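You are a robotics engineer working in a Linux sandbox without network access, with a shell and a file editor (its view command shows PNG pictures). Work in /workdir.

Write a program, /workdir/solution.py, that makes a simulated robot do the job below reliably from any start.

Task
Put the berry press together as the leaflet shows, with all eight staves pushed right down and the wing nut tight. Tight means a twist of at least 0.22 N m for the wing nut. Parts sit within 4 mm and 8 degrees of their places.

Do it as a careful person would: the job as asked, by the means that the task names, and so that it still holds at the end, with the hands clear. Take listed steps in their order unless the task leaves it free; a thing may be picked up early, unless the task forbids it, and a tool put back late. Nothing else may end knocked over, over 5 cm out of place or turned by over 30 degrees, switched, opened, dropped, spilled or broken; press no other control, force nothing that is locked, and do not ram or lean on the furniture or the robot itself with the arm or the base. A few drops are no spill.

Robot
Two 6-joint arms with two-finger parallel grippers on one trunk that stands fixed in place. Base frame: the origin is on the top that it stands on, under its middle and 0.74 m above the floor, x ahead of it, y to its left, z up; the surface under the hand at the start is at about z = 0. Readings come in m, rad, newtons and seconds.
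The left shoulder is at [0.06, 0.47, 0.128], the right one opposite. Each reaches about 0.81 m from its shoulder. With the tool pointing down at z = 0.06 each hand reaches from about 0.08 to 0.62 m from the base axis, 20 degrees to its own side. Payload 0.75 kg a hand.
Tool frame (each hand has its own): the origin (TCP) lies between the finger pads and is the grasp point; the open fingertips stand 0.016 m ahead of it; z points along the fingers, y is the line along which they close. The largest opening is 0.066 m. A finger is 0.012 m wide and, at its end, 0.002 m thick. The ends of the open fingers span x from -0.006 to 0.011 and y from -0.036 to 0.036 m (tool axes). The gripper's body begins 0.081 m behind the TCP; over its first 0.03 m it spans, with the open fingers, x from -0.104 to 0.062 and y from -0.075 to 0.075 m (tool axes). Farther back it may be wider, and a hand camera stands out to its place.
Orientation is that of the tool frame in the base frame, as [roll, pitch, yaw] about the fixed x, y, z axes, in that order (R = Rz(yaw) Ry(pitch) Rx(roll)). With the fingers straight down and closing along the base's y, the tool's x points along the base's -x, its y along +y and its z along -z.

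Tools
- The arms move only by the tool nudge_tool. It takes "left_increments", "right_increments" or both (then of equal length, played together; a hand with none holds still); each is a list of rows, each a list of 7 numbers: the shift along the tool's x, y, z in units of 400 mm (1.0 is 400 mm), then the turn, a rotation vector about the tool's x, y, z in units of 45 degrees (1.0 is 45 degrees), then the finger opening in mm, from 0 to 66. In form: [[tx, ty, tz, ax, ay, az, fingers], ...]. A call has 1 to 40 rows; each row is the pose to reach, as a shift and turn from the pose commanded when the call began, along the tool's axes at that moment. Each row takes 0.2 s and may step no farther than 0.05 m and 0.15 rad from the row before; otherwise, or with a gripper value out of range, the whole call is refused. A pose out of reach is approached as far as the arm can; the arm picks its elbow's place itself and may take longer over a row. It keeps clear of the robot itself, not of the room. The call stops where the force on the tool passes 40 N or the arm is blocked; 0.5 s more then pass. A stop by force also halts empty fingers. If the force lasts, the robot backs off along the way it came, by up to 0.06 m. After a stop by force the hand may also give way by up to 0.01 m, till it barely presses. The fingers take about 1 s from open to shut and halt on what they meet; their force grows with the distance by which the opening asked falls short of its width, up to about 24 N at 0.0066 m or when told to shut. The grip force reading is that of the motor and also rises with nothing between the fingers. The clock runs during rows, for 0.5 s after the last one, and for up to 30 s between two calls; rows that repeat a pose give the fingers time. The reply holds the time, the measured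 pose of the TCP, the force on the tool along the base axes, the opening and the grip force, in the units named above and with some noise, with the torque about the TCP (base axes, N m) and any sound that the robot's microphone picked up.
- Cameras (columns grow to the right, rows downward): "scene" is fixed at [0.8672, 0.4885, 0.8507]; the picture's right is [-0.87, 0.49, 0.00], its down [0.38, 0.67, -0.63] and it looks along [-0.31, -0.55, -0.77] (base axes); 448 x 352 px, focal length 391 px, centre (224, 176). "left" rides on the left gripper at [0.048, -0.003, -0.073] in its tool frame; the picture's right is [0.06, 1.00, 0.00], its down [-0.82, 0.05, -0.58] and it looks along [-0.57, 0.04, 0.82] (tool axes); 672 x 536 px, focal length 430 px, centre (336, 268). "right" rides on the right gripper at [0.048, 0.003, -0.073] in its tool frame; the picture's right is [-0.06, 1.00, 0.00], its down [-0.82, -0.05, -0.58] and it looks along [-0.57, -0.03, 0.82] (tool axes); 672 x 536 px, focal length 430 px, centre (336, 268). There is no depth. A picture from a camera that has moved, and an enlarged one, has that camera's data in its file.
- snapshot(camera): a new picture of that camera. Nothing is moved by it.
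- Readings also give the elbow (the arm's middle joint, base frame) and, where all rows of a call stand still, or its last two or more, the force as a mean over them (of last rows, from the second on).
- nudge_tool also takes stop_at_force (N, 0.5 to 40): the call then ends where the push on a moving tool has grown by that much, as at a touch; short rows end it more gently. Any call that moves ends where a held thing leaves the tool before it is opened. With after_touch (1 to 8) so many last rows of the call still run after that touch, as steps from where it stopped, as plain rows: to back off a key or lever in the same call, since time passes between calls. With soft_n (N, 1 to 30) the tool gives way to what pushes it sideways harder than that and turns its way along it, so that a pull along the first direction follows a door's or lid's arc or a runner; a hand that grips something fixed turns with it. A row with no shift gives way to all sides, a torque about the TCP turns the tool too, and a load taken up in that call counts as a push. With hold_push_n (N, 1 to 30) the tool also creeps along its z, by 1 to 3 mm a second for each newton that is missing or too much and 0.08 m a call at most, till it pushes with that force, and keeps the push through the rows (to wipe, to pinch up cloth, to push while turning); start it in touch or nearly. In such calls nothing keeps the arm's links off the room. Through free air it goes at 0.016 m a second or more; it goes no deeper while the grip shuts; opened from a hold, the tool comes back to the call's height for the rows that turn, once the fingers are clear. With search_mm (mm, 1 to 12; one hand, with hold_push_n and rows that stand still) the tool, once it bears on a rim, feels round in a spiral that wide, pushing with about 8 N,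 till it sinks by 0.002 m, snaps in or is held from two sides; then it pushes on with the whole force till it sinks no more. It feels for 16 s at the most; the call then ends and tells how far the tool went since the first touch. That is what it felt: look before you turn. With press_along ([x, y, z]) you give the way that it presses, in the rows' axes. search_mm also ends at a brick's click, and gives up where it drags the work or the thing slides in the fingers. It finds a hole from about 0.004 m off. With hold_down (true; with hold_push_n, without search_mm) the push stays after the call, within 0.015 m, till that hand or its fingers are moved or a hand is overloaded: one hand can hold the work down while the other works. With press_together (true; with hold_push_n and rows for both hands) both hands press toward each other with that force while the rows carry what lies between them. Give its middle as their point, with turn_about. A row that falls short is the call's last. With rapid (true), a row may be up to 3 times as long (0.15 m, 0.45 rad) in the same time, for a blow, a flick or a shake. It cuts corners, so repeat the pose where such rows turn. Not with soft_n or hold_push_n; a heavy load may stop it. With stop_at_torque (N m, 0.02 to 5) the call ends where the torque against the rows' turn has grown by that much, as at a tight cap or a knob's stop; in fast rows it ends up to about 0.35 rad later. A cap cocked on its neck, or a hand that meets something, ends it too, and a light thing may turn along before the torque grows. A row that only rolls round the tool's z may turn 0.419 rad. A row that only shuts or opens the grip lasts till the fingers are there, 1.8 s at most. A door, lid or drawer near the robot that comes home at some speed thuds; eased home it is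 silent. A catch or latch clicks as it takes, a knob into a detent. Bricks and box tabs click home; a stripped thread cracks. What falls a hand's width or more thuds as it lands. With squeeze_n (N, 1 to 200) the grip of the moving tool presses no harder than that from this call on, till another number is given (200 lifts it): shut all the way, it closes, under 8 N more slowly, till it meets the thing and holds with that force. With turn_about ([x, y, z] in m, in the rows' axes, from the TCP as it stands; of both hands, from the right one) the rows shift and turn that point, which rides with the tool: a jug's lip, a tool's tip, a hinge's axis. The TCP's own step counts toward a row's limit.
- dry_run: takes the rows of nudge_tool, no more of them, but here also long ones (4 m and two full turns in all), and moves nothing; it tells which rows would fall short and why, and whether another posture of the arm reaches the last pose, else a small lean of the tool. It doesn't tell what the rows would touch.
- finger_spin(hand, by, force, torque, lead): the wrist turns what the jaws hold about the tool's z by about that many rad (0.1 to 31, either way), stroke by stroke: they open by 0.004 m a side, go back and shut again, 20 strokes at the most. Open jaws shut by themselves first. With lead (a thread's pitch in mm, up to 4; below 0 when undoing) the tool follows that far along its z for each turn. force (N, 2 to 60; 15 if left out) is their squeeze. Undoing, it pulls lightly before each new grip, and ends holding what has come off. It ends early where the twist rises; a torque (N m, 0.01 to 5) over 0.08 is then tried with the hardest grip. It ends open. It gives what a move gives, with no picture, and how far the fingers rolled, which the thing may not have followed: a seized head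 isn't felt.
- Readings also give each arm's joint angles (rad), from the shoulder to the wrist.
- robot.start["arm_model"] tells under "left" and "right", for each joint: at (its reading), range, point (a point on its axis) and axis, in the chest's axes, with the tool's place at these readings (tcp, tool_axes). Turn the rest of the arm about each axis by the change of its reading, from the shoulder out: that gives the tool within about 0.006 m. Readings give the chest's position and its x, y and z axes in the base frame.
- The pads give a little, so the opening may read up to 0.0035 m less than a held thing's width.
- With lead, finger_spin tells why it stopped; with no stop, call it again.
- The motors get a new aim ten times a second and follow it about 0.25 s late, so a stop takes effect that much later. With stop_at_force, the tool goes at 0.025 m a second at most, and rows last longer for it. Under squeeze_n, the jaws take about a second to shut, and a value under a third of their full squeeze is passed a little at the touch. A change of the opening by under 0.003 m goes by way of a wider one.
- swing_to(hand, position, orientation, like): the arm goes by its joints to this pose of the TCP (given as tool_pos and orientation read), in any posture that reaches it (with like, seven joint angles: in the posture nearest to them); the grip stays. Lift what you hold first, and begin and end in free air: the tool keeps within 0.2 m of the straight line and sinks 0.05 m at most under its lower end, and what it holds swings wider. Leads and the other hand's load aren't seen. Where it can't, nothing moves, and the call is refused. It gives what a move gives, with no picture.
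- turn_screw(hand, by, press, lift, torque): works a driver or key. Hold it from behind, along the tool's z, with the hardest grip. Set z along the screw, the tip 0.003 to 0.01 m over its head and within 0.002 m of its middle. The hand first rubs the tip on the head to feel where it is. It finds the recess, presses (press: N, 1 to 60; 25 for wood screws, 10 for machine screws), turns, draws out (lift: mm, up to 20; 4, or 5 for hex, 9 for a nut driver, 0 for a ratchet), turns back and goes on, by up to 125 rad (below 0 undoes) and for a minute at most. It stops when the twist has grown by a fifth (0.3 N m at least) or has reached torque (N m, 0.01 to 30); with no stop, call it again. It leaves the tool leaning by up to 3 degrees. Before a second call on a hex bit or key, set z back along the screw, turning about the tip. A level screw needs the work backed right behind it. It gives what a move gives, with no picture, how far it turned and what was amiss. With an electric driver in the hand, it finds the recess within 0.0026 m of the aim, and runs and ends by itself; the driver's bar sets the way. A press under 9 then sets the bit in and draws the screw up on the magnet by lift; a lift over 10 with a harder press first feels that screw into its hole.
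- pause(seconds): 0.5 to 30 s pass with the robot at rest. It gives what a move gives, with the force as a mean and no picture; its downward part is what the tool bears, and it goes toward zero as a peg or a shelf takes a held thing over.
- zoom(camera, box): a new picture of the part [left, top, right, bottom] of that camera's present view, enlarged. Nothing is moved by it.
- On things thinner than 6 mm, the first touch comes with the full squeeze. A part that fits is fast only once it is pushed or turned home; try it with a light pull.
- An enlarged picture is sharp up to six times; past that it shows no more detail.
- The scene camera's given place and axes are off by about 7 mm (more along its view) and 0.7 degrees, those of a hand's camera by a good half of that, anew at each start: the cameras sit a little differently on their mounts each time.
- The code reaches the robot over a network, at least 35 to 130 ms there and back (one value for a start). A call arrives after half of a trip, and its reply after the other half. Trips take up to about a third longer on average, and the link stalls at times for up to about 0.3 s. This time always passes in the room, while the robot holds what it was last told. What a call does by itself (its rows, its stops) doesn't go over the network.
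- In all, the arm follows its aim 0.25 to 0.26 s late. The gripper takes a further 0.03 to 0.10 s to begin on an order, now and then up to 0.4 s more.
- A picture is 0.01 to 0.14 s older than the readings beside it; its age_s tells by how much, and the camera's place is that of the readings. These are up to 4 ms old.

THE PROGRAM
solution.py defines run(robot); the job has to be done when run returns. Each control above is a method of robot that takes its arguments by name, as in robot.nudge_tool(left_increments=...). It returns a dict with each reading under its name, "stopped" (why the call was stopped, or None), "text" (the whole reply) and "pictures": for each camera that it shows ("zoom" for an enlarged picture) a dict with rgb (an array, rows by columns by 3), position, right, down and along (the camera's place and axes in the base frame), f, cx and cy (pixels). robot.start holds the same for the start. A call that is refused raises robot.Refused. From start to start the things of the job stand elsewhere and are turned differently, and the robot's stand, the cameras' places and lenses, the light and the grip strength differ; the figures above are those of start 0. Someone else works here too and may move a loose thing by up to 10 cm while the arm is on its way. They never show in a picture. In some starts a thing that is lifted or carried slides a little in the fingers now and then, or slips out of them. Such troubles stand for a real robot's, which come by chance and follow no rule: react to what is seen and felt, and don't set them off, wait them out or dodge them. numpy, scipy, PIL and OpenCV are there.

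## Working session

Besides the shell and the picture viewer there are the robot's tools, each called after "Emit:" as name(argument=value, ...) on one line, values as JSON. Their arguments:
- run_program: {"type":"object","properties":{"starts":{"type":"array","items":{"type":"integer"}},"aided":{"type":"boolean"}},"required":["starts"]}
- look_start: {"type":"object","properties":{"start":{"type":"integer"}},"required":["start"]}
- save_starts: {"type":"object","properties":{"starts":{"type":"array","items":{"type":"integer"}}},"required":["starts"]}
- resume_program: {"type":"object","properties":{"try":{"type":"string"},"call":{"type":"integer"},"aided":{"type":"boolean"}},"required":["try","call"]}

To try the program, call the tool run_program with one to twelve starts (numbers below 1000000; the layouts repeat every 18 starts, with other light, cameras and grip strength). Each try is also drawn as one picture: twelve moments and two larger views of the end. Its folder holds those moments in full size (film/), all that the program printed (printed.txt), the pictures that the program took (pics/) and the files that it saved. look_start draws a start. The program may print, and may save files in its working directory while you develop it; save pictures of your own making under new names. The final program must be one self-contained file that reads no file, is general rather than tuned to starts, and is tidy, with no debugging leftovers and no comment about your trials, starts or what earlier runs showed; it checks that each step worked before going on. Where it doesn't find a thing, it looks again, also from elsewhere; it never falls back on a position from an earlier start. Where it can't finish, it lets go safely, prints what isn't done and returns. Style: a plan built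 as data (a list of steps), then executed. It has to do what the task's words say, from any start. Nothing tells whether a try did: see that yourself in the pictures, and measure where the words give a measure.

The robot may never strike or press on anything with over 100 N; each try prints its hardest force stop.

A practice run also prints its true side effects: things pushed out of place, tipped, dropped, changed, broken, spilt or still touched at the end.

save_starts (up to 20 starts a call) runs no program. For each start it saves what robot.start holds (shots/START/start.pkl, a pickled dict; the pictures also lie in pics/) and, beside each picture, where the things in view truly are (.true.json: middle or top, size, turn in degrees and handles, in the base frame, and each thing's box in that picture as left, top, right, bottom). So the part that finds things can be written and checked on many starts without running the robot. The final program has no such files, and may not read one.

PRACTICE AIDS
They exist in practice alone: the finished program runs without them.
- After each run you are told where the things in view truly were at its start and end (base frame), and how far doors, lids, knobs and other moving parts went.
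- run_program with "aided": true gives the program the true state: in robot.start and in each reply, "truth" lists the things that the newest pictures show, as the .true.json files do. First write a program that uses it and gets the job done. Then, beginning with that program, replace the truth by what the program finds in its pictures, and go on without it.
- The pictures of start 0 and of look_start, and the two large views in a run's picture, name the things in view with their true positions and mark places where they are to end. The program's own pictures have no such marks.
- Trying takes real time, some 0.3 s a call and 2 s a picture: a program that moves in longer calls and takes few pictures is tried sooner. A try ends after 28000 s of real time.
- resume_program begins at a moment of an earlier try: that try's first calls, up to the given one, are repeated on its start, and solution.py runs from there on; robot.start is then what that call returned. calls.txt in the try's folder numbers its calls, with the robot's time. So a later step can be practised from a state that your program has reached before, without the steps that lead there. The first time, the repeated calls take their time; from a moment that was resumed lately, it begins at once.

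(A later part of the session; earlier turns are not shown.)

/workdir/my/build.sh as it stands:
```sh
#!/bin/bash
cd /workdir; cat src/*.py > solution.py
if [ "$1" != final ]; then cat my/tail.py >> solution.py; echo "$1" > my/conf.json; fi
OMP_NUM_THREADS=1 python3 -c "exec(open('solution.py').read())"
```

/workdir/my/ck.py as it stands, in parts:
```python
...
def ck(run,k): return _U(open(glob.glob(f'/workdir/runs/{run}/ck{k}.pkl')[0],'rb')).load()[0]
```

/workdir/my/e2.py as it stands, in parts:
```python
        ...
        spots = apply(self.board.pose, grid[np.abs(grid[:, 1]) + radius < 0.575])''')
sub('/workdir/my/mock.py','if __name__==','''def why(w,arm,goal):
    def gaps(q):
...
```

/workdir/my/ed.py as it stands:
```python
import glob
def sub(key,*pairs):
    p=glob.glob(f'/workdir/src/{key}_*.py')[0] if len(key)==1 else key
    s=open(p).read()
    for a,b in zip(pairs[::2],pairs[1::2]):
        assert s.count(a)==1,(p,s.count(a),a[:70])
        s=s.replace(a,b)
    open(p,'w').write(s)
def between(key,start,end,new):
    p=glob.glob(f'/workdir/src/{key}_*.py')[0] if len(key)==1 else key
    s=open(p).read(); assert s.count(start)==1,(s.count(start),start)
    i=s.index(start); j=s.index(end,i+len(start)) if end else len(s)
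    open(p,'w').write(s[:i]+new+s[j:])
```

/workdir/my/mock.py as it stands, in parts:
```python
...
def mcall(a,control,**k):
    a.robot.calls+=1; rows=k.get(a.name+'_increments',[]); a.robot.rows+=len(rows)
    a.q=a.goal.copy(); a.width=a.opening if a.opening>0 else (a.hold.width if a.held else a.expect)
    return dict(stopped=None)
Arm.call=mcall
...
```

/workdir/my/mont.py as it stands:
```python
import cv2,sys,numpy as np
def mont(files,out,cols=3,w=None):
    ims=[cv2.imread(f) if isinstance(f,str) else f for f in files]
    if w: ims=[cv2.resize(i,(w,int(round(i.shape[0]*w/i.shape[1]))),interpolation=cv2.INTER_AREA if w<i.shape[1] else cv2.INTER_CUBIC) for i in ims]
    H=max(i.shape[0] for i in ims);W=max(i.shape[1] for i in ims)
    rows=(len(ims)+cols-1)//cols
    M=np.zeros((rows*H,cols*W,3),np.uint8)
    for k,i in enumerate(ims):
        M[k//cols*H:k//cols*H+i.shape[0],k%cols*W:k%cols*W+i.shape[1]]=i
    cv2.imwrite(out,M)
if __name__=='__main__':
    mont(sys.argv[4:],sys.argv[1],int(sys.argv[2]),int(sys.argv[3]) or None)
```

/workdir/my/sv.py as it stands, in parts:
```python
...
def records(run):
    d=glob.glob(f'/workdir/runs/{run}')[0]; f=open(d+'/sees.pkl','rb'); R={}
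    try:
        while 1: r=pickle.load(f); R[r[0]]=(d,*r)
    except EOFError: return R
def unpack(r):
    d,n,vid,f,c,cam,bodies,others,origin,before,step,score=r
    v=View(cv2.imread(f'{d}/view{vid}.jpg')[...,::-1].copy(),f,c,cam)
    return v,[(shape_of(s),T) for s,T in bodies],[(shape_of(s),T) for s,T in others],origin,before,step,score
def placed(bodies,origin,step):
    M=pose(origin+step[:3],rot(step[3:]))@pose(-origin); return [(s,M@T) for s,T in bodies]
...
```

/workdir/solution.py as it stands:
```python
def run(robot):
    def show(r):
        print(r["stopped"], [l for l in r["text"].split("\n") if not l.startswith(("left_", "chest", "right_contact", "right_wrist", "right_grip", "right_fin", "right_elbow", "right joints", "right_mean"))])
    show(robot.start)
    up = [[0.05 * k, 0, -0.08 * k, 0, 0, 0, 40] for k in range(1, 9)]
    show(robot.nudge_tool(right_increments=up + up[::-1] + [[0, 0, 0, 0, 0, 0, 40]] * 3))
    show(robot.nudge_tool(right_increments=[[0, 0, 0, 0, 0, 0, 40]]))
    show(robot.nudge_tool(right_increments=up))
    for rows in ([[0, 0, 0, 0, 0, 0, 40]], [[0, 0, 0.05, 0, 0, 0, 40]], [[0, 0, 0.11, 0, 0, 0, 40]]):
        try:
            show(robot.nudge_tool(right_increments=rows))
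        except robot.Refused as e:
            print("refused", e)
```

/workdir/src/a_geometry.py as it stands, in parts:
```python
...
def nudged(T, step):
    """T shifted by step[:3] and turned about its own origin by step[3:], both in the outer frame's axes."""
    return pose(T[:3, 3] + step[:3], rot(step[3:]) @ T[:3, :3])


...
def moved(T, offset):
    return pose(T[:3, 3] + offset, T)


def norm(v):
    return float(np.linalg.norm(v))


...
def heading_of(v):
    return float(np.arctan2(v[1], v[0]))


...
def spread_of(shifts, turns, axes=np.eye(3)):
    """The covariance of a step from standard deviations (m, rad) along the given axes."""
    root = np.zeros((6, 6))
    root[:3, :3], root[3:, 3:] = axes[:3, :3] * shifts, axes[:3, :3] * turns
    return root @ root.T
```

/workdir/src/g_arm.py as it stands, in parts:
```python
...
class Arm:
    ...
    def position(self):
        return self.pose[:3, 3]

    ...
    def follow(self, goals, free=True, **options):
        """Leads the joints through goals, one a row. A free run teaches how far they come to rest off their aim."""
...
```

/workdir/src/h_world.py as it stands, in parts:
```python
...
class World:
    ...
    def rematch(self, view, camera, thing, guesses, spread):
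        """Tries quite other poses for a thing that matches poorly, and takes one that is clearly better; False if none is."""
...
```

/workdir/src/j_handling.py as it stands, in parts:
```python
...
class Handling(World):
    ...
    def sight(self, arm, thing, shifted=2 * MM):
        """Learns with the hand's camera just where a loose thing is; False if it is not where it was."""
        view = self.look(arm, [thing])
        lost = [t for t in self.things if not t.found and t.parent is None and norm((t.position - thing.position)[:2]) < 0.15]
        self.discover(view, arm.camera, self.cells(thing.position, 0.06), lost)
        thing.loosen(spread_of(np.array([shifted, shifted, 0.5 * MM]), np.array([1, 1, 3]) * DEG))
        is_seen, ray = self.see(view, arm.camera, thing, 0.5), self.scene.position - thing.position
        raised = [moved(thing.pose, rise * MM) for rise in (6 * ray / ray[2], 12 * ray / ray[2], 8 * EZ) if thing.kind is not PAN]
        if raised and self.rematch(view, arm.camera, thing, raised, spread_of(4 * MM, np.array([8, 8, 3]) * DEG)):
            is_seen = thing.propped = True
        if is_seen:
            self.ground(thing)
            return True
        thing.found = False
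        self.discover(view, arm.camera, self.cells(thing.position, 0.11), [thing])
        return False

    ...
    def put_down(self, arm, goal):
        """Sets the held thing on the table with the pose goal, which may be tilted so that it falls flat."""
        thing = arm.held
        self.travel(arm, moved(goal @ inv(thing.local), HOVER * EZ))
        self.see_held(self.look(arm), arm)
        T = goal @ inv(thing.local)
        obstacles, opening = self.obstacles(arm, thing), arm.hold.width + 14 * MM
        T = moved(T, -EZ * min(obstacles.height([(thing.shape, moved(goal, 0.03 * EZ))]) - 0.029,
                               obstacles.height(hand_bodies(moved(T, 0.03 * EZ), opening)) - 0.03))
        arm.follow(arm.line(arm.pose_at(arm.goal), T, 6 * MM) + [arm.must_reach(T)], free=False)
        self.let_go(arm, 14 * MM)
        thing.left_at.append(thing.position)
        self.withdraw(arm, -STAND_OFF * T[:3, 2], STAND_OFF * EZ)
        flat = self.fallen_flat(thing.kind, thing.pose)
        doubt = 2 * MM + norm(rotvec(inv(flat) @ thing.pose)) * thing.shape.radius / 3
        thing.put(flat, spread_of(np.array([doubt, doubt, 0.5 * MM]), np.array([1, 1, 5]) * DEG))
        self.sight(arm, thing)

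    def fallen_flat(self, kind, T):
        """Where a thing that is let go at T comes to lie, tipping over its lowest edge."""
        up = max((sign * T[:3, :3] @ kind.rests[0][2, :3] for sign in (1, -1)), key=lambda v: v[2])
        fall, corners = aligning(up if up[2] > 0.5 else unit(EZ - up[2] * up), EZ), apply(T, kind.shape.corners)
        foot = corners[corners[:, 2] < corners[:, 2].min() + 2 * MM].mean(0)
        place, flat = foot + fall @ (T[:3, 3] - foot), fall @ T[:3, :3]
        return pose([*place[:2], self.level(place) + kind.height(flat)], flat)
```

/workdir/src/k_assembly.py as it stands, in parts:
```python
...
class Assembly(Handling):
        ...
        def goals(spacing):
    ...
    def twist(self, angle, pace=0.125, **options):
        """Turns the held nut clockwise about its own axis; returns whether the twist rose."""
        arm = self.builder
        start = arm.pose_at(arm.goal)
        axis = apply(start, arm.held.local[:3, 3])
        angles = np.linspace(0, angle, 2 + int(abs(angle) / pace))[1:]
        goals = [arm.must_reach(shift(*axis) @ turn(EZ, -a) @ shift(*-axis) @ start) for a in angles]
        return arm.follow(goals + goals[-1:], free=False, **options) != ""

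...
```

```bash
cd /workdir/my && python3 - <<'EOF'
from ed import *
sub('k','''return arm.follow(goals + goals[-1:], free=False, **options) != ""''','''return bool(arm.follow(goals + goals[-1:], free=False, **options))''')
sub('/workdir/my/mock.py','dict(stopped=None)',"dict(stopped=None,text='')")
EOF
ls ../runs/032_start75 | head -30 | tr '\n' ' '; grep -n "see#26[6-9] \|see#27[0-9] " -A0 ../runs/032_start75/log.txt | cut -c1-170; cat vis.py | head -40; cat ck.py; cat ../src/e_*.py
```

```text
calls.txt ck0.pkl ck1.pkl ck10.pkl ck10x.pkl ck2.pkl ck3.pkl ck4.pkl ck5.pkl ck6.pkl ck7.pkl ck8.pkl ck9.pkl film film.png log.txt pics printed.txt sees.pkl solution.py view1.jpg view102.jpg view106.jpg view119.jpg view120.jpg view124.jpg view127.jpg view129.jpg view132.jpg view139.jpg 543:[267 542]   see#266 r>pan 0.57 n223 [ 0.4 -0.1  0.5] [0.  0.  0.1] sd [0.7 0.8 1.3]
544:[267 542]   see#267 r>cage+5 0.63 n275 [ 0.  -0.2 -0.2] [0.  0.  0.1] sd [0.4 0.5 1. ]
545:[267 542]   see#268 r>stave 0.79 n120 [-0.4  0.2 -1. ] [-0.5  0.2 -0.6] sd [1.2 1.3 1.3]
546:[267 542]   see#269 r>stave 0.79 n120 [-0.3  0.2 -1.3] [-0.5  0.2 -0.6] sd [1.9 2.  3.3]
--
554:[269 547]   see#270 l>stave 0.72 n264 [ 1.3 -2.3  0.9] [-0.1 -0.2 -0.1] sd [1.2 1.  1.2]
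555:[269 547]   see#271 l>collar 0.88 n121 [ 0.8 -0.1 -1.1] [ 0.1  0.9 -0.2] sd [1.6 0.8 1.1]
556:[269 547]   see#272 l>stave 0.51 n124 [-1.2  4.1 -2.7] [ 0.1 -1.4 -8.9] sd [2.5 3.6 2.6]
557:[269 547]   see#273 l>stave 0.50 n124 [ 0.1  0.  -0. ] [ 0.   0.2 -0.2] sd [0.6 0.5 1. ]
558:[269 547]   see#274 l>stave 0.78 n181 [ 0.3 -0.2 -0.7] [ 0.2 -1.4  0.3] sd [2.8 2.8 2.9]
--
563:[282 559]   see#275 s>stave 0.73 n149 [-3.8  2.9  5.1] [ 2.4 -0.3  0.2] sd [2.7 5.5 4.8]
564:[282 559]   see#276 s>stave 0.79 n166 [ 0.3 -0.3 -0.1] [-0.7  0.2  0.2] sd [2.1 5.5 4.6]
565:[282 559]   see#277 s>tube 0.82 n158 [ 0.3 -0.   0.3] [ 1.5 -0.3  0. ] sd [1.8 2.3 4.7]
566:[282 559]   see#278 s>plate 0.81 n415 [ 0.2 -0.4  0.3] [ 0.   0.1 -0. ] sd [2.5 2.1 4.8]
567:[282 559]   see#279 s>block 0.83 n221 [ 0.  -0.5  0.2] [-0.4 -0.3 -0.3] sd [1.8 2.9 4.7]
import glob,pickle,sys,numpy as np,cv2,time
np.set_printoptions(precision=4,suppress=True,linewidth=170)
for f in sorted(glob.glob('/workdir/src/*.py')): exec(compile(open(f).read(),f,'exec'))
sys.path.insert(0,'/workdir/my')
from mont import mont
def overlay(view,things,others=(),scale=2,col=(0,255,0),im=None,crop=True,pad=25):
    if im is None: im=cv2.resize(np.ascontiguousarray(view.rgb[...,::-1]),None,fx=scale,fy=scale,interpolation=cv2.INTER_CUBIC)
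    allp=[]
    for k,(s,T) in enumerate(things):
        _,px,n,_=visible_edges(view,s,T,[*others,*things[:k],*things[k+1:]])
        for p in px: cv2.circle(im,tuple(np.round(((p+.5)*scale-.5)*16).astype(int).tolist()),14,col,-1,cv2.LINE_AA,4)
        allp.append(px)
    allp=np.vstack(allp)
    if crop and len(allp):
        a=np.maximum((allp.min(0)-pad)*scale,0).astype(int);b=((allp.max(0)+pad)*scale).astype(int)
        im=im[a[1]:b[1],a[0]:b[0]]
    return im
def load(run,start=None): return pickle.load(open(glob.glob(f'/workdir/runs/{run:03d}_start{start if start is not None else chr(42)}/log.pkl')[0],'rb'))
def mosaic(st):
    d=pickle.load(open(f'/workdir/shots/{st}/start.pkl','rb')); b=View.of(d['pictures']['scene'])
    M=cv2.imread(f'/workdir/shots/{st}/mosaic.png')[...,::-1].copy(); mask=np.zeros(M.shape[:2],bool)
    for k in range(1,4): mask[k*352-3:k*352+3]=1; mask[:,k*448-3:k*448+3]=1
    return View(M,b.f*4,(b.centre+.5)*4-.5,b.camera,mask),d
def truths(st):
    import json
    T={}
    for c in('scene','left','right'):
        for t in json.load(open(f'/workdir/shots/{st}/pics/000_{c}.true.json'))['things']:
            if t['centre'] not in [u['centre'] for u in T.setdefault(t['name'],[])]: T[t['name']].append(t)
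    return T
def pan_pose(t): return pose([*t['centre'][:2],.014],turn(EZ,t['yaw']*DEG))@shift(y=.0115)
from vis import *
import pickle
class _Robot:
    class Refused(Exception): pass
_G=globals()
class _U(pickle.Unpickler):
    def persistent_load(s,p): return _Robot() if p[0]=='robot' else _G[p[1]] if p[0]=='g' else _G[p[1]].shape
def ck(run,k): return _U(open(glob.glob(f'/workdir/runs/{run}/ck{k}.pkl')[0],'rb')).load()[0]


# ---------------------------------------------------------------- what is known, and how well

class Belief:
    """One Kalman filter over the errors of the arms, the cameras and the things."""

    def __init__(self):
        self.spread, self.members = np.zeros((0, 0)), []

    def add(self, member, spread):
        start = len(self.spread)
        self.spread = np.pad(self.spread, (0, len(spread)))
        self.spread[start:, start:] = spread
        self.members.append(member)
        return slice(start, len(self.spread))

    def blank(self):
        return np.zeros((6, len(self.spread)))

    def redefine(self, span, rates, noise):
        """The errors in span become rates @ errors, plus new noise."""
        mixed = rates @ self.spread
        self.spread[span], self.spread[:, span] = mixed, mixed.T
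        self.spread[span, span] = mixed @ rates.T + noise

    def absorb(self, rates, before, step, after):
        """Takes in that rates @ errors, with the spread before, turned out as step with the spread after."""
        gain = np.linalg.solve(before, rates @ self.spread).T
        self.spread -= gain @ (before - after) @ gain.T
        self.spread = (self.spread + self.spread.T) / 2
        change = gain @ step
        for member in self.members:
            member.correct(change[member.span])

    def measure(self, rates, value, deviations):
        before = rates @ self.spread @ rates.T + np.diag(np.square(deviations))
        self.absorb(rates, before, value, 0 * before)


class Frame:
    """A pose that is known roughly, in the base frame or riding on a parent."""

    def __init__(self, belief, parent, local, spread):
        self.belief, self.parent, self.local = belief, parent, local
        self.span = belief.add(self, spread)

    def correct(self, change):
        self.local = nudged(self.local, change)

    @property
    def pose(self):
        return self.local if self.parent is None else self.parent.pose @ self.local

    @property
    def position(self):
        return self.pose[:3, 3]

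    def parent_axes(self):
        return np.eye(6) if self.parent is None else np.kron(np.eye(2), self.parent.pose[:3, :3])

    def rates_on(self, parent):
        """How a point here would move with the belief's errors if it rode on parent."""
        return self.belief.blank() if parent is None else carry(parent.pose[:3, 3], self.position) @ parent.rates()

    def rates(self):
        rates = self.rates_on(self.parent)
        rates[:, self.span] += self.parent_axes()
        return rates

    def put(self, T, spread, parent=None):
        """Forgets the old pose: it is at T, with that spread (base axes) against the parent."""
        self.parent, self.local = parent, T if parent is None else inv(parent.pose) @ T
        self.belief.redefine(self.span, self.belief.blank(), 0)
        self.loosen(spread)

    def attach(self, parent):
        T, rates = self.pose, self.rates() - self.rates_on(parent)
        self.parent, self.local = parent, T if parent is None else inv(parent.pose) @ T
        self.belief.redefine(self.span, self.parent_axes().T @ rates, 0)

    def loosen(self, spread):
        self.belief.spread[self.span, self.span] += self.parent_axes().T @ spread @ self.parent_axes()


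class Thing(Frame):
    def __init__(self, belief, kind):
        super().__init__(belief, None, np.eye(4), np.zeros((6, 6)))
        self.kind, self.shape = kind, kind.shape
        self.seen = self.found = self.fitted = self.propped = False
        self.left_at = []

    @property
    def body(self):
        return self.shape, self.pose
```

```bash
cd /workdir/my && cat > t44.py <<'EOF'
from sv import *
R=records('032_start75')
for n in (272,273,274,275,276):
    v,b,o,origin,before,step,score=unpack(R[n]); T=placed(b,origin,step)[0][1]
    print(n,round(score,2),(T[:3,3]*1e3).round(1),'yaw %.1f'%(heading_of(T[:,2])/DEG),'pitch %.1f'%(np.arcsin(T[2,2])/DEG))
v,b,o,origin,before,step,score=unpack(R[273]); T0=b[0][1]
for a in (-30,-15,15,30):
    T=nudged(T0,np.r_[0,0,0,0,0,a*DEG])
    m=fit(v,[(b[0][0],T)],T[:3,3],spread_of(np.array([5,5,1.5])*MM,np.array([1,1,7])*DEG),o); U=nudged(T,m.step)
    print(a,round(m.score,2),m.count,(U[:3,3]*1e3).round(1),'yaw %.1f'%(heading_of(U[:,2])/DEG))
EOF
OMP_NUM_THREADS=1 python3 t44.py; OMP_NUM_THREADS=1 python3 sv.py 032_start75 272 274 275; sed -n 550,562p ../runs/032_start75/log.txt | cut -c1-150
```

```text
272 0.51 [385.  293.5  25.3] yaw -178.8 pitch 5.0
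273 0.5 [385.1 293.5  25.3] yaw -178.8 pitch 5.2
274 0.78 [390.2 289.2  13.7] yaw -178.1 pitch 0.4
275 0.73 [386.4 292.1  18.9] yaw -177.9 pitch 0.1
276 0.79 [506.8 297.   19.5] yaw -177.9 pitch 0.1
-30 0.25 175 [385.5 297.4  25.3] yaw 167.7
-15 0.48 121 [383.3 293.4  25.5] yaw -178.9
15 0.47 121 [383.2 293.4  25.5] yaw -178.8
30 0.19 124 [387.9 289.6  25.6] yaw -154.1
[267 542] is_seated stave
[267 542] fetch_stave
[267 542] pick left stave 
[268 547]   l 18 rows at [401. 320.  88.] err [-0.9 -1.2 -2.4] 0.5° dq [ 2.  4.  5.  8. -6.  1.] w46.1
[269 547]   see#270 l>stave 0.72 n264 [ 1.3 -2.3  0.9] [-0.1 -0.2 -0.1] sd [1.2 1.  1.2]
[269 547]   see#271 l>collar 0.88 n121 [ 0.8 -0.1 -1.1] [ 0.1  0.9 -0.2] sd [1.6 0.8 1.1]
[269 547]   see#272 l>stave 0.51 n124 [-1.2  4.1 -2.7] [ 0.1 -1.4 -8.9] sd [2.5 3.6 2.6]
[269 547]   see#273 l>stave 0.50 n124 [ 0.1  0.  -0. ] [ 0.   0.2 -0.2] sd [0.6 0.5 1. ]
[269 547]   see#274 l>stave 0.78 n181 [ 0.3 -0.2 -0.7] [ 0.2 -1.4  0.3] sd [2.8 2.8 2.9]
[269 547] PRINT fit stave 7: the stave lies otherwise than it seemed
[269 547] recover
[272 553]   l 16 rows at [308. 500. 282.] err [-1.8  0.1  3.7] 0.3° dq [-0. -7. -7. -2.  9. -3.] w46.1
[275 559]   r 18 rows at [ 310. -500.  280.] err [-0.4  0.3  2.3] 0.7° dq [-3. -8. -1.  5. -3. -5.] w17.7
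```

View /workdir/my/a.png

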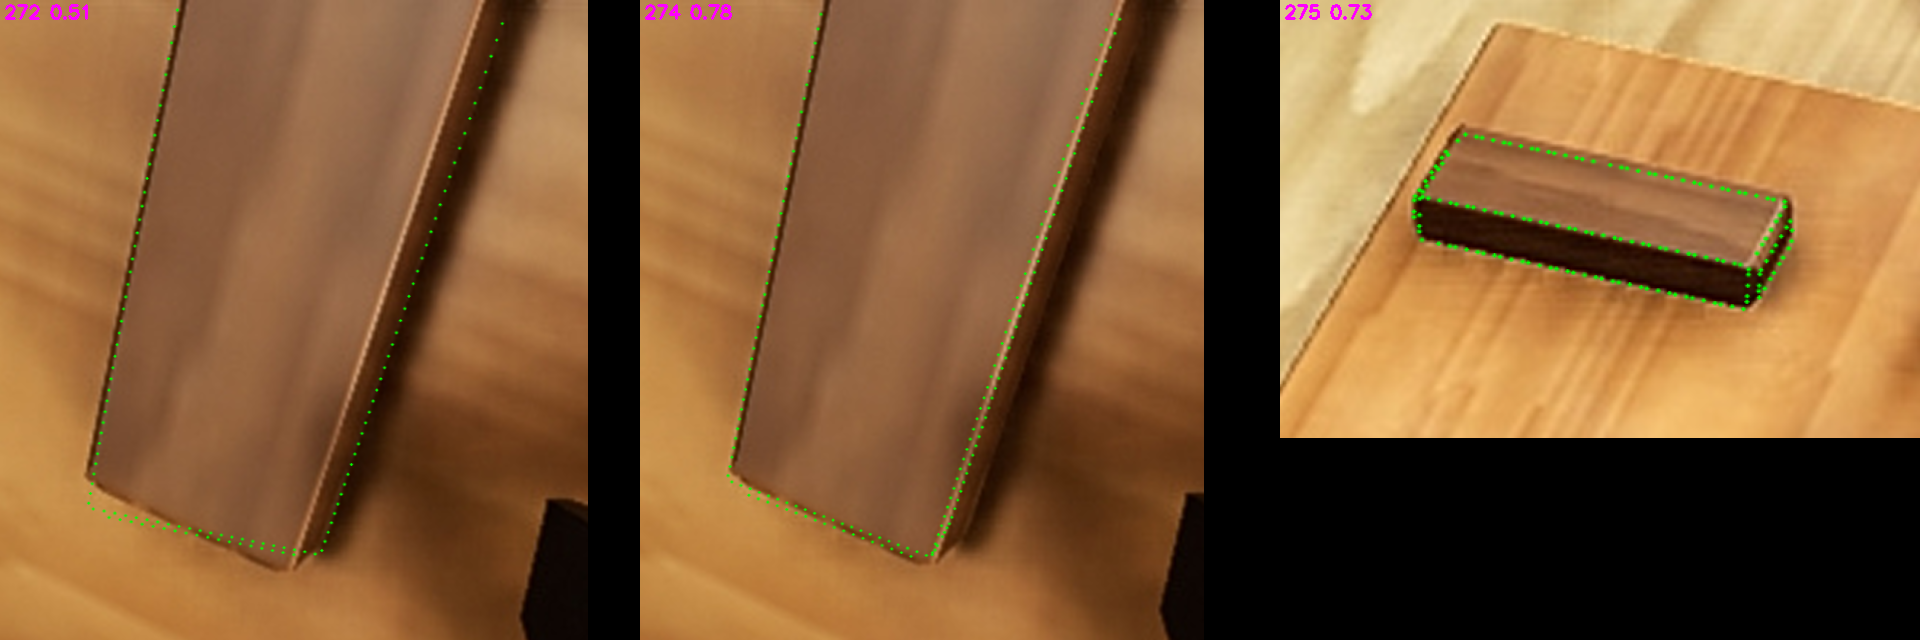

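```bash
cd /workdir/my && cat > t44.py <<'EOF'
from sv import *
R=records('032_start75')
v,b,o,origin,before,step,score=unpack(R[272]); T0=b[0][1]
print((T0[:3,3]*1e3).round(1),'yaw %.1f'%(heading_of(T0[:,2])/DEG),'pitch %.1f'%(np.arcsin(T0[2,2])/DEG),'roll %.1f'%(np.arcsin(T0[2,1])/DEG))
ray=unpack(R[275])[0].eye-T0[:3,3]
G=[moved(T0,r*MM) for r in (0*EZ,6*ray/ray[2],12*ray/ray[2],8*EZ,-6*ray/ray[2])]
for sp in (3,6):
  for T in G:
    m=fit(v,[(b[0][0],T)],T[:3,3],spread_of(4*MM,np.array([8,8,sp])*DEG),o); U=nudged(T,m.step)
    print(sp,round(m.score,2),m.count,(U[:3,3]*1e3).round(1),'yaw %.1f'%(heading_of(U[:,2])/DEG))
for n,r in R.items():
    if n<272 and r[6][0][0]=='STAVE' and len(r[6])==1 and norm(r[8]-origin)<.02:
        v,b,o,og,before,step,score=unpack(r); T=placed(b,og,step)[0][1]
        print(n,round(score,2),(T[:3,3]*1e3).round(1),'yaw %.1f'%(heading_of(T[:,2])/DEG),'pitch %.1f'%(np.arcsin(T[2,2])/DEG),'roll %.1f'%(np.arcsin(T[2,1])/DEG),v.eye.round(2))
EOF
OMP_NUM_THREADS=1 python3 t44.py
```

```text
[386.2 289.4  28. ] yaw -169.9 pitch 6.4 roll -24.9
3 0.37 162 [384.5 289.2  19.5] yaw -175.3
3 0.4 169 [386.4 292.6  24.2] yaw -175.9
3 0.4 150 [390.1 270.   39.5] yaw -175.1
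3 0.41 163 [383.7 292.7  24.9] yaw -176.2
3 0.56 173 [389.6 288.8  14.2] yaw -177.6
6 0.57 122 [384.6 293.1  22.2] yaw -178.0
6 0.42 163 [383.7 292.7  24.6] yaw -177.1
6 0.29 114 [385.6 268.6  38.4] yaw 178.3
6 0.65 124 [384.9 295.   27.7] yaw -179.8
6 0.54 170 [388.2 288.7  14.3] yaw -178.0
8 0.78 [384.5 298.   18.4] yaw -169.8 pitch 6.2 roll -24.7 [ 0.79 -0.75  0.88]
50 0.4 [385.3 289.1  26.8] yaw -170.2 pitch 6.2 roll -25.0 [0.4  0.22 0.29]
67 0.43 [386.1 290.9  26.6] yaw -170.4 pitch 6.1 roll -25.0 [0.44 0.3  0.29]
108 0.75 [385.8 288.7  27.9] yaw -169.5 pitch 6.6 roll -25.1 [ 0.79 -0.75  0.88]
220 0.43 [386.9 288.3  29.4] yaw -175.2 pitch 4.5 roll -24.9 [0.37 0.22 0.16]
```

```bash
cd /workdir && sed -n 95,208p src/f_*.py
```

```text
        (v, u), bins = starts(pixels), direction_bins(normals)
        main = np.abs(normals @ np.linalg.eigh(normals.T @ normals)[1][:, 1]) > 0.85
        a, b = (edges[bins[g], v[g], u[g]].sum(0, np.int16) / np.float32(128 * max(g.sum(), 8)) for g in (main, ~main))
        merit = (0.6 * np.minimum(a, b) + 0.2 * (a + b)) * (0.4 + suits[starts(face_pixels(near, kind.shape, T, 16))].mean(0))
        mouth = mouth_pixel(near, kind.shape, T)
        return merit * (0.75 if mouth is None else 0.3 + 0.7 * dark[starts(mouth)][0])

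    edges = near.edge_maps(2).astype(np.int16)
    edges = windows(edges - edges.sum(0, np.int16) // (2 * BINS))
    dark = windows(dark_spots(near, scale / shrink))
    for kind in kinds:
        suits = likeness(kind, cv2.blur(near.rgb, (3, 3)), reference).astype(np.float32) * ~near.mask
        if cv2.blur(suits, (9, 9)).max() < 0.25:
            continue
        suits = windows(suits)
        for ways in lying_ways(kind, board, place):
            poses = [pose(place + EZ * kind.height(way), way) for way in ways]
            every = np.array([merits(kind, T, suits) for T in poses])
            best = every.max(0)
            for v, u in np.argwhere((best == cv2.dilate(best, np.ones((15, 15), np.uint8))) & (best > 0.14)):
                T = moved(poses[every[:, v, u].argmax()], near.on_level(low + [u, v], place[2]) - place)
                yield float(best[v, u]), kind, T


def shared(outline, other):
    """The share of a convex outline's area that another covers."""
    return cv2.intersectConvexConvex(outline, other)[0] / max(cv2.contourArea(outline), 1)


def covered(view, bodies):
    """The view with the bodies' outlines masked."""
    mask = view.mask.astype(np.uint8)
    for shape, T in bodies:
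        for corners in shape.pieces:
            points = apply(T, corners)
            if ((points - view.eye) @ view.camera[:3, 2]).min() > 5 * MM:
                cv2.fillConvexPoly(mask, cv2.convexHull(view.project(points).round().astype(np.int32)), 1)
    grown = cv2.dilate(mask, np.ones((5, 5), np.uint8)) > 0
    return View(view.rgb, view.f, view.centre, view.camera, grown)


def ear_evidence(view, kind, T, others, reference):
    """How well the edges and colours in a view bear out a thing's ears at T; what is hidden counts neither way."""
    bodies = [(kind.shape, T), *others]
    _, pixels, normals, _ = visible_edges(view, kind.ears, T, bodies)
    skin = apply(T, kind.ears.skin)
    spots = view.project(skin[unhidden(skin, view.eye, bodies)])
    u, v = spots[view.shows(spots)].round().astype(int).T
    if not len(pixels):
        return 0.0
    gaps, strengths = view.edges_across(pixels, normals, 3)
    return ((strengths * np.exp(-0.5 * (gaps / 2) ** 2) - 0.25).sum() / len(kind.ears.points)
            + (likeness(kind, view.rgb[v, u], reference) - 0.25).sum() / len(skin))


def best_twin(view, kind, T, others, reference, before=None):
    """Of the turns in which a thing looks much the same, the one that matches best; in doubt, the one it had before."""
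    near = view.part(view.project(T[:3, 3] + kind.shape.radius * np.vstack([np.eye(3), -np.eye(3)])), 40)
    flips = (UPRIGHT, FLIPPED) if abs(T[2, 2]) < 0.5 else (UPRIGHT,)
    twins = [T @ flip @ turn(EZ, 2 * np.pi * k / (kind.fold * kind.twins)) for flip in flips for k in range(kind.twins)]
    return max(twins, key=lambda twin: ear_evidence(near, kind, twin, others, reference)
               - (0 if before is None else 0.1 * min(1, norm(rotvec(inv(before) @ twin)) / (40 * DEG))))


def colour_score(view, kind, T, reference):
    """How well the colours in a thing's picture, and the darkness of its bore, suit it: from 0.3 to 1."""
    pixels = face_pixels(view, kind.shape, T)
    near = view.part(pixels, 40)
    u, v = pixels[view.shows(pixels)].round().astype(int).T
    if near is None or not len(u):
        return 0.3
    score = min(1, 0.45 + 1.5 * np.percentile(likeness(kind, view.rgb[v, u], reference), 60))
    mouth = mouth_pixel(near, kind.shape, T)
    if mouth is not None and near.shows(mouth)[0]:
        u, v = mouth[0].round().astype(int)
        score *= min(1, 0.65 + 0.7 * dark_spots(near, view.f / norm(T[:3, 3] - view.eye))[v, u])
    return float(score)


def refined(view, kind, T, board, others, reference):
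    """A rough match made exact: (score, kind, pose)."""
    leaning = kind.leans and abs(beyond_board(board, T[:3, 3])) < kind.shape.radius + 0.01
    tilt = (7 if leaning or (kind is CAGE and T[2, 2] < 0.5) else 0.7) * DEG
    spread = spread_of(3 * MM, np.array([tilt, tilt, 5 * DEG]))
    match = fit(view, [(kind.shape, T)], T[:3, 3], spread, others)
    if kind.twins > 1 and match.score > 0.3:
        T = best_twin(view, kind, nudged(T, match.step), others, reference)
        match = fit(view, [(kind.shape, T)], T[:3, 3], spread / 2, others)
    T = nudged(T, match.step)
    whole = len(visible_edges(view, kind.shape, T, clipped=False)[0])
    return match.score * min(1, match.count / (0.6 * whole + 1)) * colour_score(view, kind, T, reference), kind, T


def spot(view, wanted, board, places, others):
    """Matches [(score, kind, pose)] for the wanted things {kind: number}, the best first."""
    reference = board_tint(view, board)
    rough = sorted((c for place in places for c in candidates_in_cell(view, list(wanted), board, place, reference)),
                   key=lambda c: -c[0])
    matches = []
    for kind, number in wanted.items():
        sites = []
        for T in (c[2] for c in rough if c[1] is kind):
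            site = next((s for s in sites if norm(T[:3, 3] - s[0][:3, 3]) < max(20 * MM, 0.5 * kind.shape.radius)), None)
            if site is None and len(sites) < number + (2 if kind.twins > 1 else 4):
                sites.append([T])
            elif site and all(norm(np.abs(T[2, :3]) - np.abs(other[2, :3])) > 0.15 for other in site):
                site.append(T)
        for site in sites:
            best = refined(view, kind, site[0], board, others, reference)
            for T in site[1:4]:
                if best[0] < 0.7:
                    best = max(best, refined(view, kind, T, board, others, reference), key=lambda m: m[0])
            matches.append(best)
    return sorted(matches, key=lambda m: -m[0])
```

```bash
cd /workdir/my && python3 - <<'EOF'
from ed import *
sub('j','''        raised = [moved(thing.pose, rise * MM) for rise in (6 * ray / ray[2], 12 * ray / ray[2], 8 * EZ) if thing.kind is not PAN]
        if raised and self.rematch(view, arm.camera, thing, raised, spread_of(4 * MM, np.array([8, 8, 3]) * DEG)):
            is_seen = thing.propped = True
''','''        flat = self.fallen_flat(thing.kind, thing.pose)
        lies = [flat] + [moved(thing.pose, rise * MM) for rise in (6 * ray / ray[2], 12 * ray / ray[2], 8 * EZ)]
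        if thing.kind is not PAN and self.rematch(view, arm.camera, thing, lies, spread_of(4 * MM, np.array([8, 8, 4]) * DEG)):
            is_seen, thing.propped = True, bool(thing.position[2] > flat[2, 3] + 2.5 * MM)
''')
EOF
cat > t44.py <<'EOF'
from sv import *
from ck import ck
import vis
R=records('032_start75')
job=ck('032_start75',9)
for n in (272,273):
  v,b,o,origin,before,step,score=unpack(R[n]); T0=b[0][1]
  T=job.fallen_flat(STAVE,T0)
  m=fit(v,[(b[0][0],T)],T[:3,3],spread_of(4*MM,np.array([8,8,4])*DEG),o); U=nudged(T,m.step)
  print(round(m.score,2),m.count,(T[:3,3]*1e3).round(1),(U[:3,3]*1e3).round(1),'yaw %.1f'%(heading_of(U[:,2])/DEG),'roll %.1f'%(np.arcsin(U[2,1])/DEG))
EOF
export OMP_NUM_THREADS=1; python3 t44.py; nproc; cat mc.py | head -60; (time python3 mock.py 3 7) 2>&1 | cut -c1-400
```

```text
0.83 171 [386.  284.7  19.5] [385.5 292.2  18.7] yaw -176.7 roll -0.8
0.84 176 [384.3 289.1  19.5] [387.2 292.1  18.2] yaw -177.8 roll -0.6
1
import mock
from mock import *
def place_ok(job,thing,T,margin):
    ob=job.standing(thing); loc=apply(inv(job.board.pose),T[:3,3])
    if abs(loc[1])+thing.shape.radius*.5>.56 or loc[0]>.17: return False
    e=beyond_board(job.board.pose,T[:3,3])
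    if -.5*thing.shape.radius<e<thing.shape.radius+.003 and not(thing.kind is PAN): return False
    if thing.kind is PAN and e>-.06: return False
    pts=apply(T,thing.shape.skin)
    return KDTree(ob.points[:,:2]).query(pts[:,:2])[0].min()>margin and min(norm((T[:3,3]-a.shoulder)[:2]) for a in job.arms)<.74
def displace(job,thing,rng,drop):
    for _ in range(200):
        d=rng.uniform(0,.07) if drop else rng.uniform(.05,.1); a=rng.uniform(0,7)
        R=turn(EZ,rng.uniform(0,7))@thing.kind.rests[rng.integers(len(thing.kind.rests))] if drop else turn(EZ,rng.uniform(-.6,.6))@job.fallen_flat(thing.kind,thing.pose)
        p=thing.position+[d*np.cos(a),d*np.sin(a),0]
        T=pose([*p[:2],job.level(p)+thing.kind.height(R)],R) if thing.kind is not PAN else pose(p,turn(EZ,rng.uniform(-.6,.6))@thing.pose)
        if place_ok(job,thing,T,.003 if drop else .012):
            LOG.append('<%s %s %s up%.0f>'%('DROP' if drop else 'MOVE',thing.kind.name.split()[-1],T[:2,3].round(2),T[2,2])); thing.put(T,spread_of(1*MM,2*DEG)); thing.found=True; return True
    return False
EV={}
_sight=Handling.sight
def sight(w,arm,thing,*a):
    if EV.get('move') is thing and not thing.left_at:
        EV['move']=None
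        if displace(w,thing,EV['rng'],False): return False
    return True
Handling.sight=sight
_pk=Handling.pick
def pk2(w,arm,thing,g):
    _pk(w,arm,thing,g)
    if EV.get('drop') is thing:
        EV['drop']=None; arm.held=None; thing.attach(None); arm.opening=arm.width=.012
        if not displace(w,thing,EV['rng'],True): thing.put(w.fallen_flat(thing.kind,thing.pose),spread_of(1*MM,2*DEG))
        raise Slip('slip')
Handling.pick=pk2
Handling.take_stock=lambda w:None
Handling.route=mock._route
def one(st,seed):
    LOG.clear(); t0=time.time(); job=make(st); rng=np.random.default_rng(1000*seed+st)
    others=[t for t in job.things if t.kind is not STAVE]+job.all(STAVE)[seed%8:][:1]
    EV.update(rng=rng,move=others[rng.integers(len(others))],drop=others[1+rng.integers(len(others)-1)] if others[0].kind is PAN else None)
    staves=[t.position for t in job.all(STAVE)]
    job.helper,job.builder=sorted(job.arms,key=lambda arm:norm(arm.shoulder-np.mean(staves,0)))
    try:
        for a in job.arms: job.rest(a)
        for k,step in enumerate(make_plan()[1:-2]):
            errs=[]
            for n in range(6):
                try:
                    step.do(job,*step.arguments)
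                    if step.arguments or job.pan_is_near(): break
                except Trouble as e:
                    errs.append(str(e)); LOG.append('[%s]'%e)
                    if n==5 or errs.count(str(e))==3:
                        mock._P(open(f'/tmp/mc_{st}_{seed}.pkl','wb')).dump((job,k+1)); raise
                    job.recover()
        LOG.append('OK')
    except Trouble as e: LOG.append('FAIL %s: %s %s'%(step.name,e,[f.name for f in traceback.extract_tb(e.__traceback__)][1:]))
    except Exception: LOG.append('CRASH '+traceback.format_exc()[-600:])
    print(st,seed,'%.0fs'%(time.time()-t0),' '.join(LOG),flush=True)
3 20s 259 calls 2364 rows R:cage(t0 s0) ->0.50,-0.36 SITE [ 0.46 -0.22] R:cage(t0 s0) [the left arm was stopped: it fell short] [the left arm was stopped: it fell short] R:tube(t0 s0) R:plate(t6 s8) R:block(t6 s90) ->0.39,-0.42 R:block(t0 s0) R:block(t8 s8) L:collar(t7 s8) ->0.38,-0.02 R:collar(t0 s0) L:nut(t15 s15) ->0.38,-0.02 R:nut(t0 s0) OK
7 22s 256 calls 2433 rows R:cage(t0 s0) ->0.36,-0.43 R:block(t8 s7) ->0.61,-0.47 SITE [ 0.46 -0.22] R:cage(t0 s0) R:tube(t0 s0) R:plate(t5 s8) R:block(t0 s0) R:block(t22 s22) L:collar(t56 s56) ->0.39,-0.04 R:collar(t0 s0) L:nut(t30 s30) ->0.39,-0.04 R:nut(t0 s0) OK

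real	0m42.874s
user	0m42.566s
sys	0m0.288s
```

```bash
cd /workdir/my && python3 - <<'EOF'
from ed import *
sub('/workdir/my/mock.py','a.q=a.goal.copy();','a.q=a.goal.copy() if np.abs(a.command-a.goal).max()<.1 else a.command.copy();')
import glob,numpy as np
L=[]
for f in sorted(glob.glob('/workdir/runs/*/wrench.txt')):
    try: d=np.loadtxt(f,ndmin=2)
    except Exception: continue
    if d.shape[1]!=20: continue
    lag=np.abs(d[:,2:8]-d[:,8:14])
    L.append(lag)
    big=lag[:,:5].max(1)
    if big.max()>.15: print(f,big[big>.15].round(2))
L=np.vstack(L); print(len(L),np.percentile(L,[50,99,99.9],axis=0).round(3))
EOF
export OMP_NUM_THREADS=1; (time python3 mock.py 3; python3 mc.py 3:1 5:2 10:1 14:3) 2>&1 | cut -c1-500
```

```text
/workdir/runs/019_start22/wrench.txt [0.34]
/workdir/runs/019_start42/wrench.txt [0.4]
/workdir/runs/020_start42/wrench.txt [0.43]
/workdir/runs/021_start31/wrench.txt [0.17 0.21 0.19 0.17 0.16 0.21 0.17 0.19 0.16 0.18 0.18 0.18 0.18 0.2
 0.15 0.17 0.17 0.2  0.19 0.16 0.17 0.17 0.2  0.17]
/workdir/runs/024_start44/wrench.txt [0.82]
/workdir/runs/024_start64/wrench.txt [0.35]
/workdir/runs/025_start41/wrench.txt [0.28]
/workdir/runs/026_start57/wrench.txt [0.5]
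22210 [[0.002 0.011 0.006 0.003 0.004 0.003]
 [0.027 0.053 0.036 0.016 0.02  0.047]
 [0.083 0.081 0.165 0.026 0.105 1.353]]
3 20s 257 calls 2385 rows R:cage(t0 s0) ->0.50,-0.36 SITE [ 0.46 -0.22] R:cage(t0 s0) R:tube(t0 s0) R:plate(t6 s8) R:block(t6 s90) ->0.39,-0.42 R:block(t0 s0) R:block(t8 s8) L:collar(t7 s8) ->0.38,-0.02 R:collar(t0 s0) L:nut(t15 s15) ->0.38,-0.02 R:nut(t0 s0) OK

real	0m20.776s
user	0m20.572s
sys	0m0.196s
3 1 23s R:cage(t0 s0) ->0.50,-0.36 R:cage(t0 s0) R:tube(t0 s0) <MOVE tube [ 0.63 -0.52] up1> [the drain tube is not where it was] R:tube(t0 s0) <DROP tube [ 0.67 -0.5 ] up0> [slip] R:tube(t45 s45) ->0.58,-0.38 R:tube(t0 s0) R:plate(t6 s8) R:block(t6 s90) ->0.39,-0.42 R:block(t0 s0) R:block(t8 s8) L:collar(t7 s8) ->0.38,-0.02 R:collar(t0 s0) L:nut(t15 s15) ->0.38,-0.02 R:nut(t0 s0) OK
5 2 27s R:cage(t0 s0) ->0.62,-0.43 R:block(t0 s0) ->0.28,-0.27 R:cage(t0 s0) R:tube(t45 s45) <MOVE tube [ 0.61 -0.09] up1> [the drain tube is not where it was] R:tube(t30 s30) ->0.38,-0.04 R:tube(t0 s0) R:plate(t0 s0) R:block(t0 s0) R:block(t16 s0) L:collar(t38 s38) <DROP collar [0.57 0.02] up1> [slip] L:collar(t30 s30) ->0.38,-0.03 R:collar(t0 s0) L:nut(t0 s0) ->0.38,0.00 R:nut(t0 s0) OK
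10 1 23s R:cage(t0 s0) <DROP cage [ 0.41 -0.24] up0> [slip] R:cage(t0 s90) ->0.45,-0.57 R:cage(t0 s0) R:tube(t0 s0) R:plate(t0 s0) R:block(t15 s0) R:block(t7 s7) R:collar(t22 s23) <MOVE collar [ 0.52 -0.1 ] up1> [the thrust collar is not where it was] R:collar(t7 s8) L:nut(t15 s15) ->0.38,-0.03 R:nut(t15 s15) ->0.54,-0.34 R:nut(t0 s0) OK
14 3 30s R:cage(t0 s0) ->0.52,-0.46 R:block(t0 s0) ->0.58,-0.32 R:cage(t0 s0) L:tube(t44 s52) <MOVE tube [ 0.42 -0.07] up0> [the drain tube is not where it was] L:tube(t38 s52) ->0.44,-0.08 R:tube(t0 s0) R:plate(t2 s15) R:block(t0 s0) R:block(t30 s30) <DROP block [ 0.65 -0.29] up1> [slip] R:block(t15 s15) L:collar(t52 s52) ->0.45,-0.07 R:collar(t0 s0) L:nut(t38 s38) ->0.45,-0.06 R:nut(t0 s0) OK
```

```bash
cd /workdir && my/build.sh '{}' && df -h . | tail -1
```

```text
/dev/vda        252G  3.9G   78G   5% /
```

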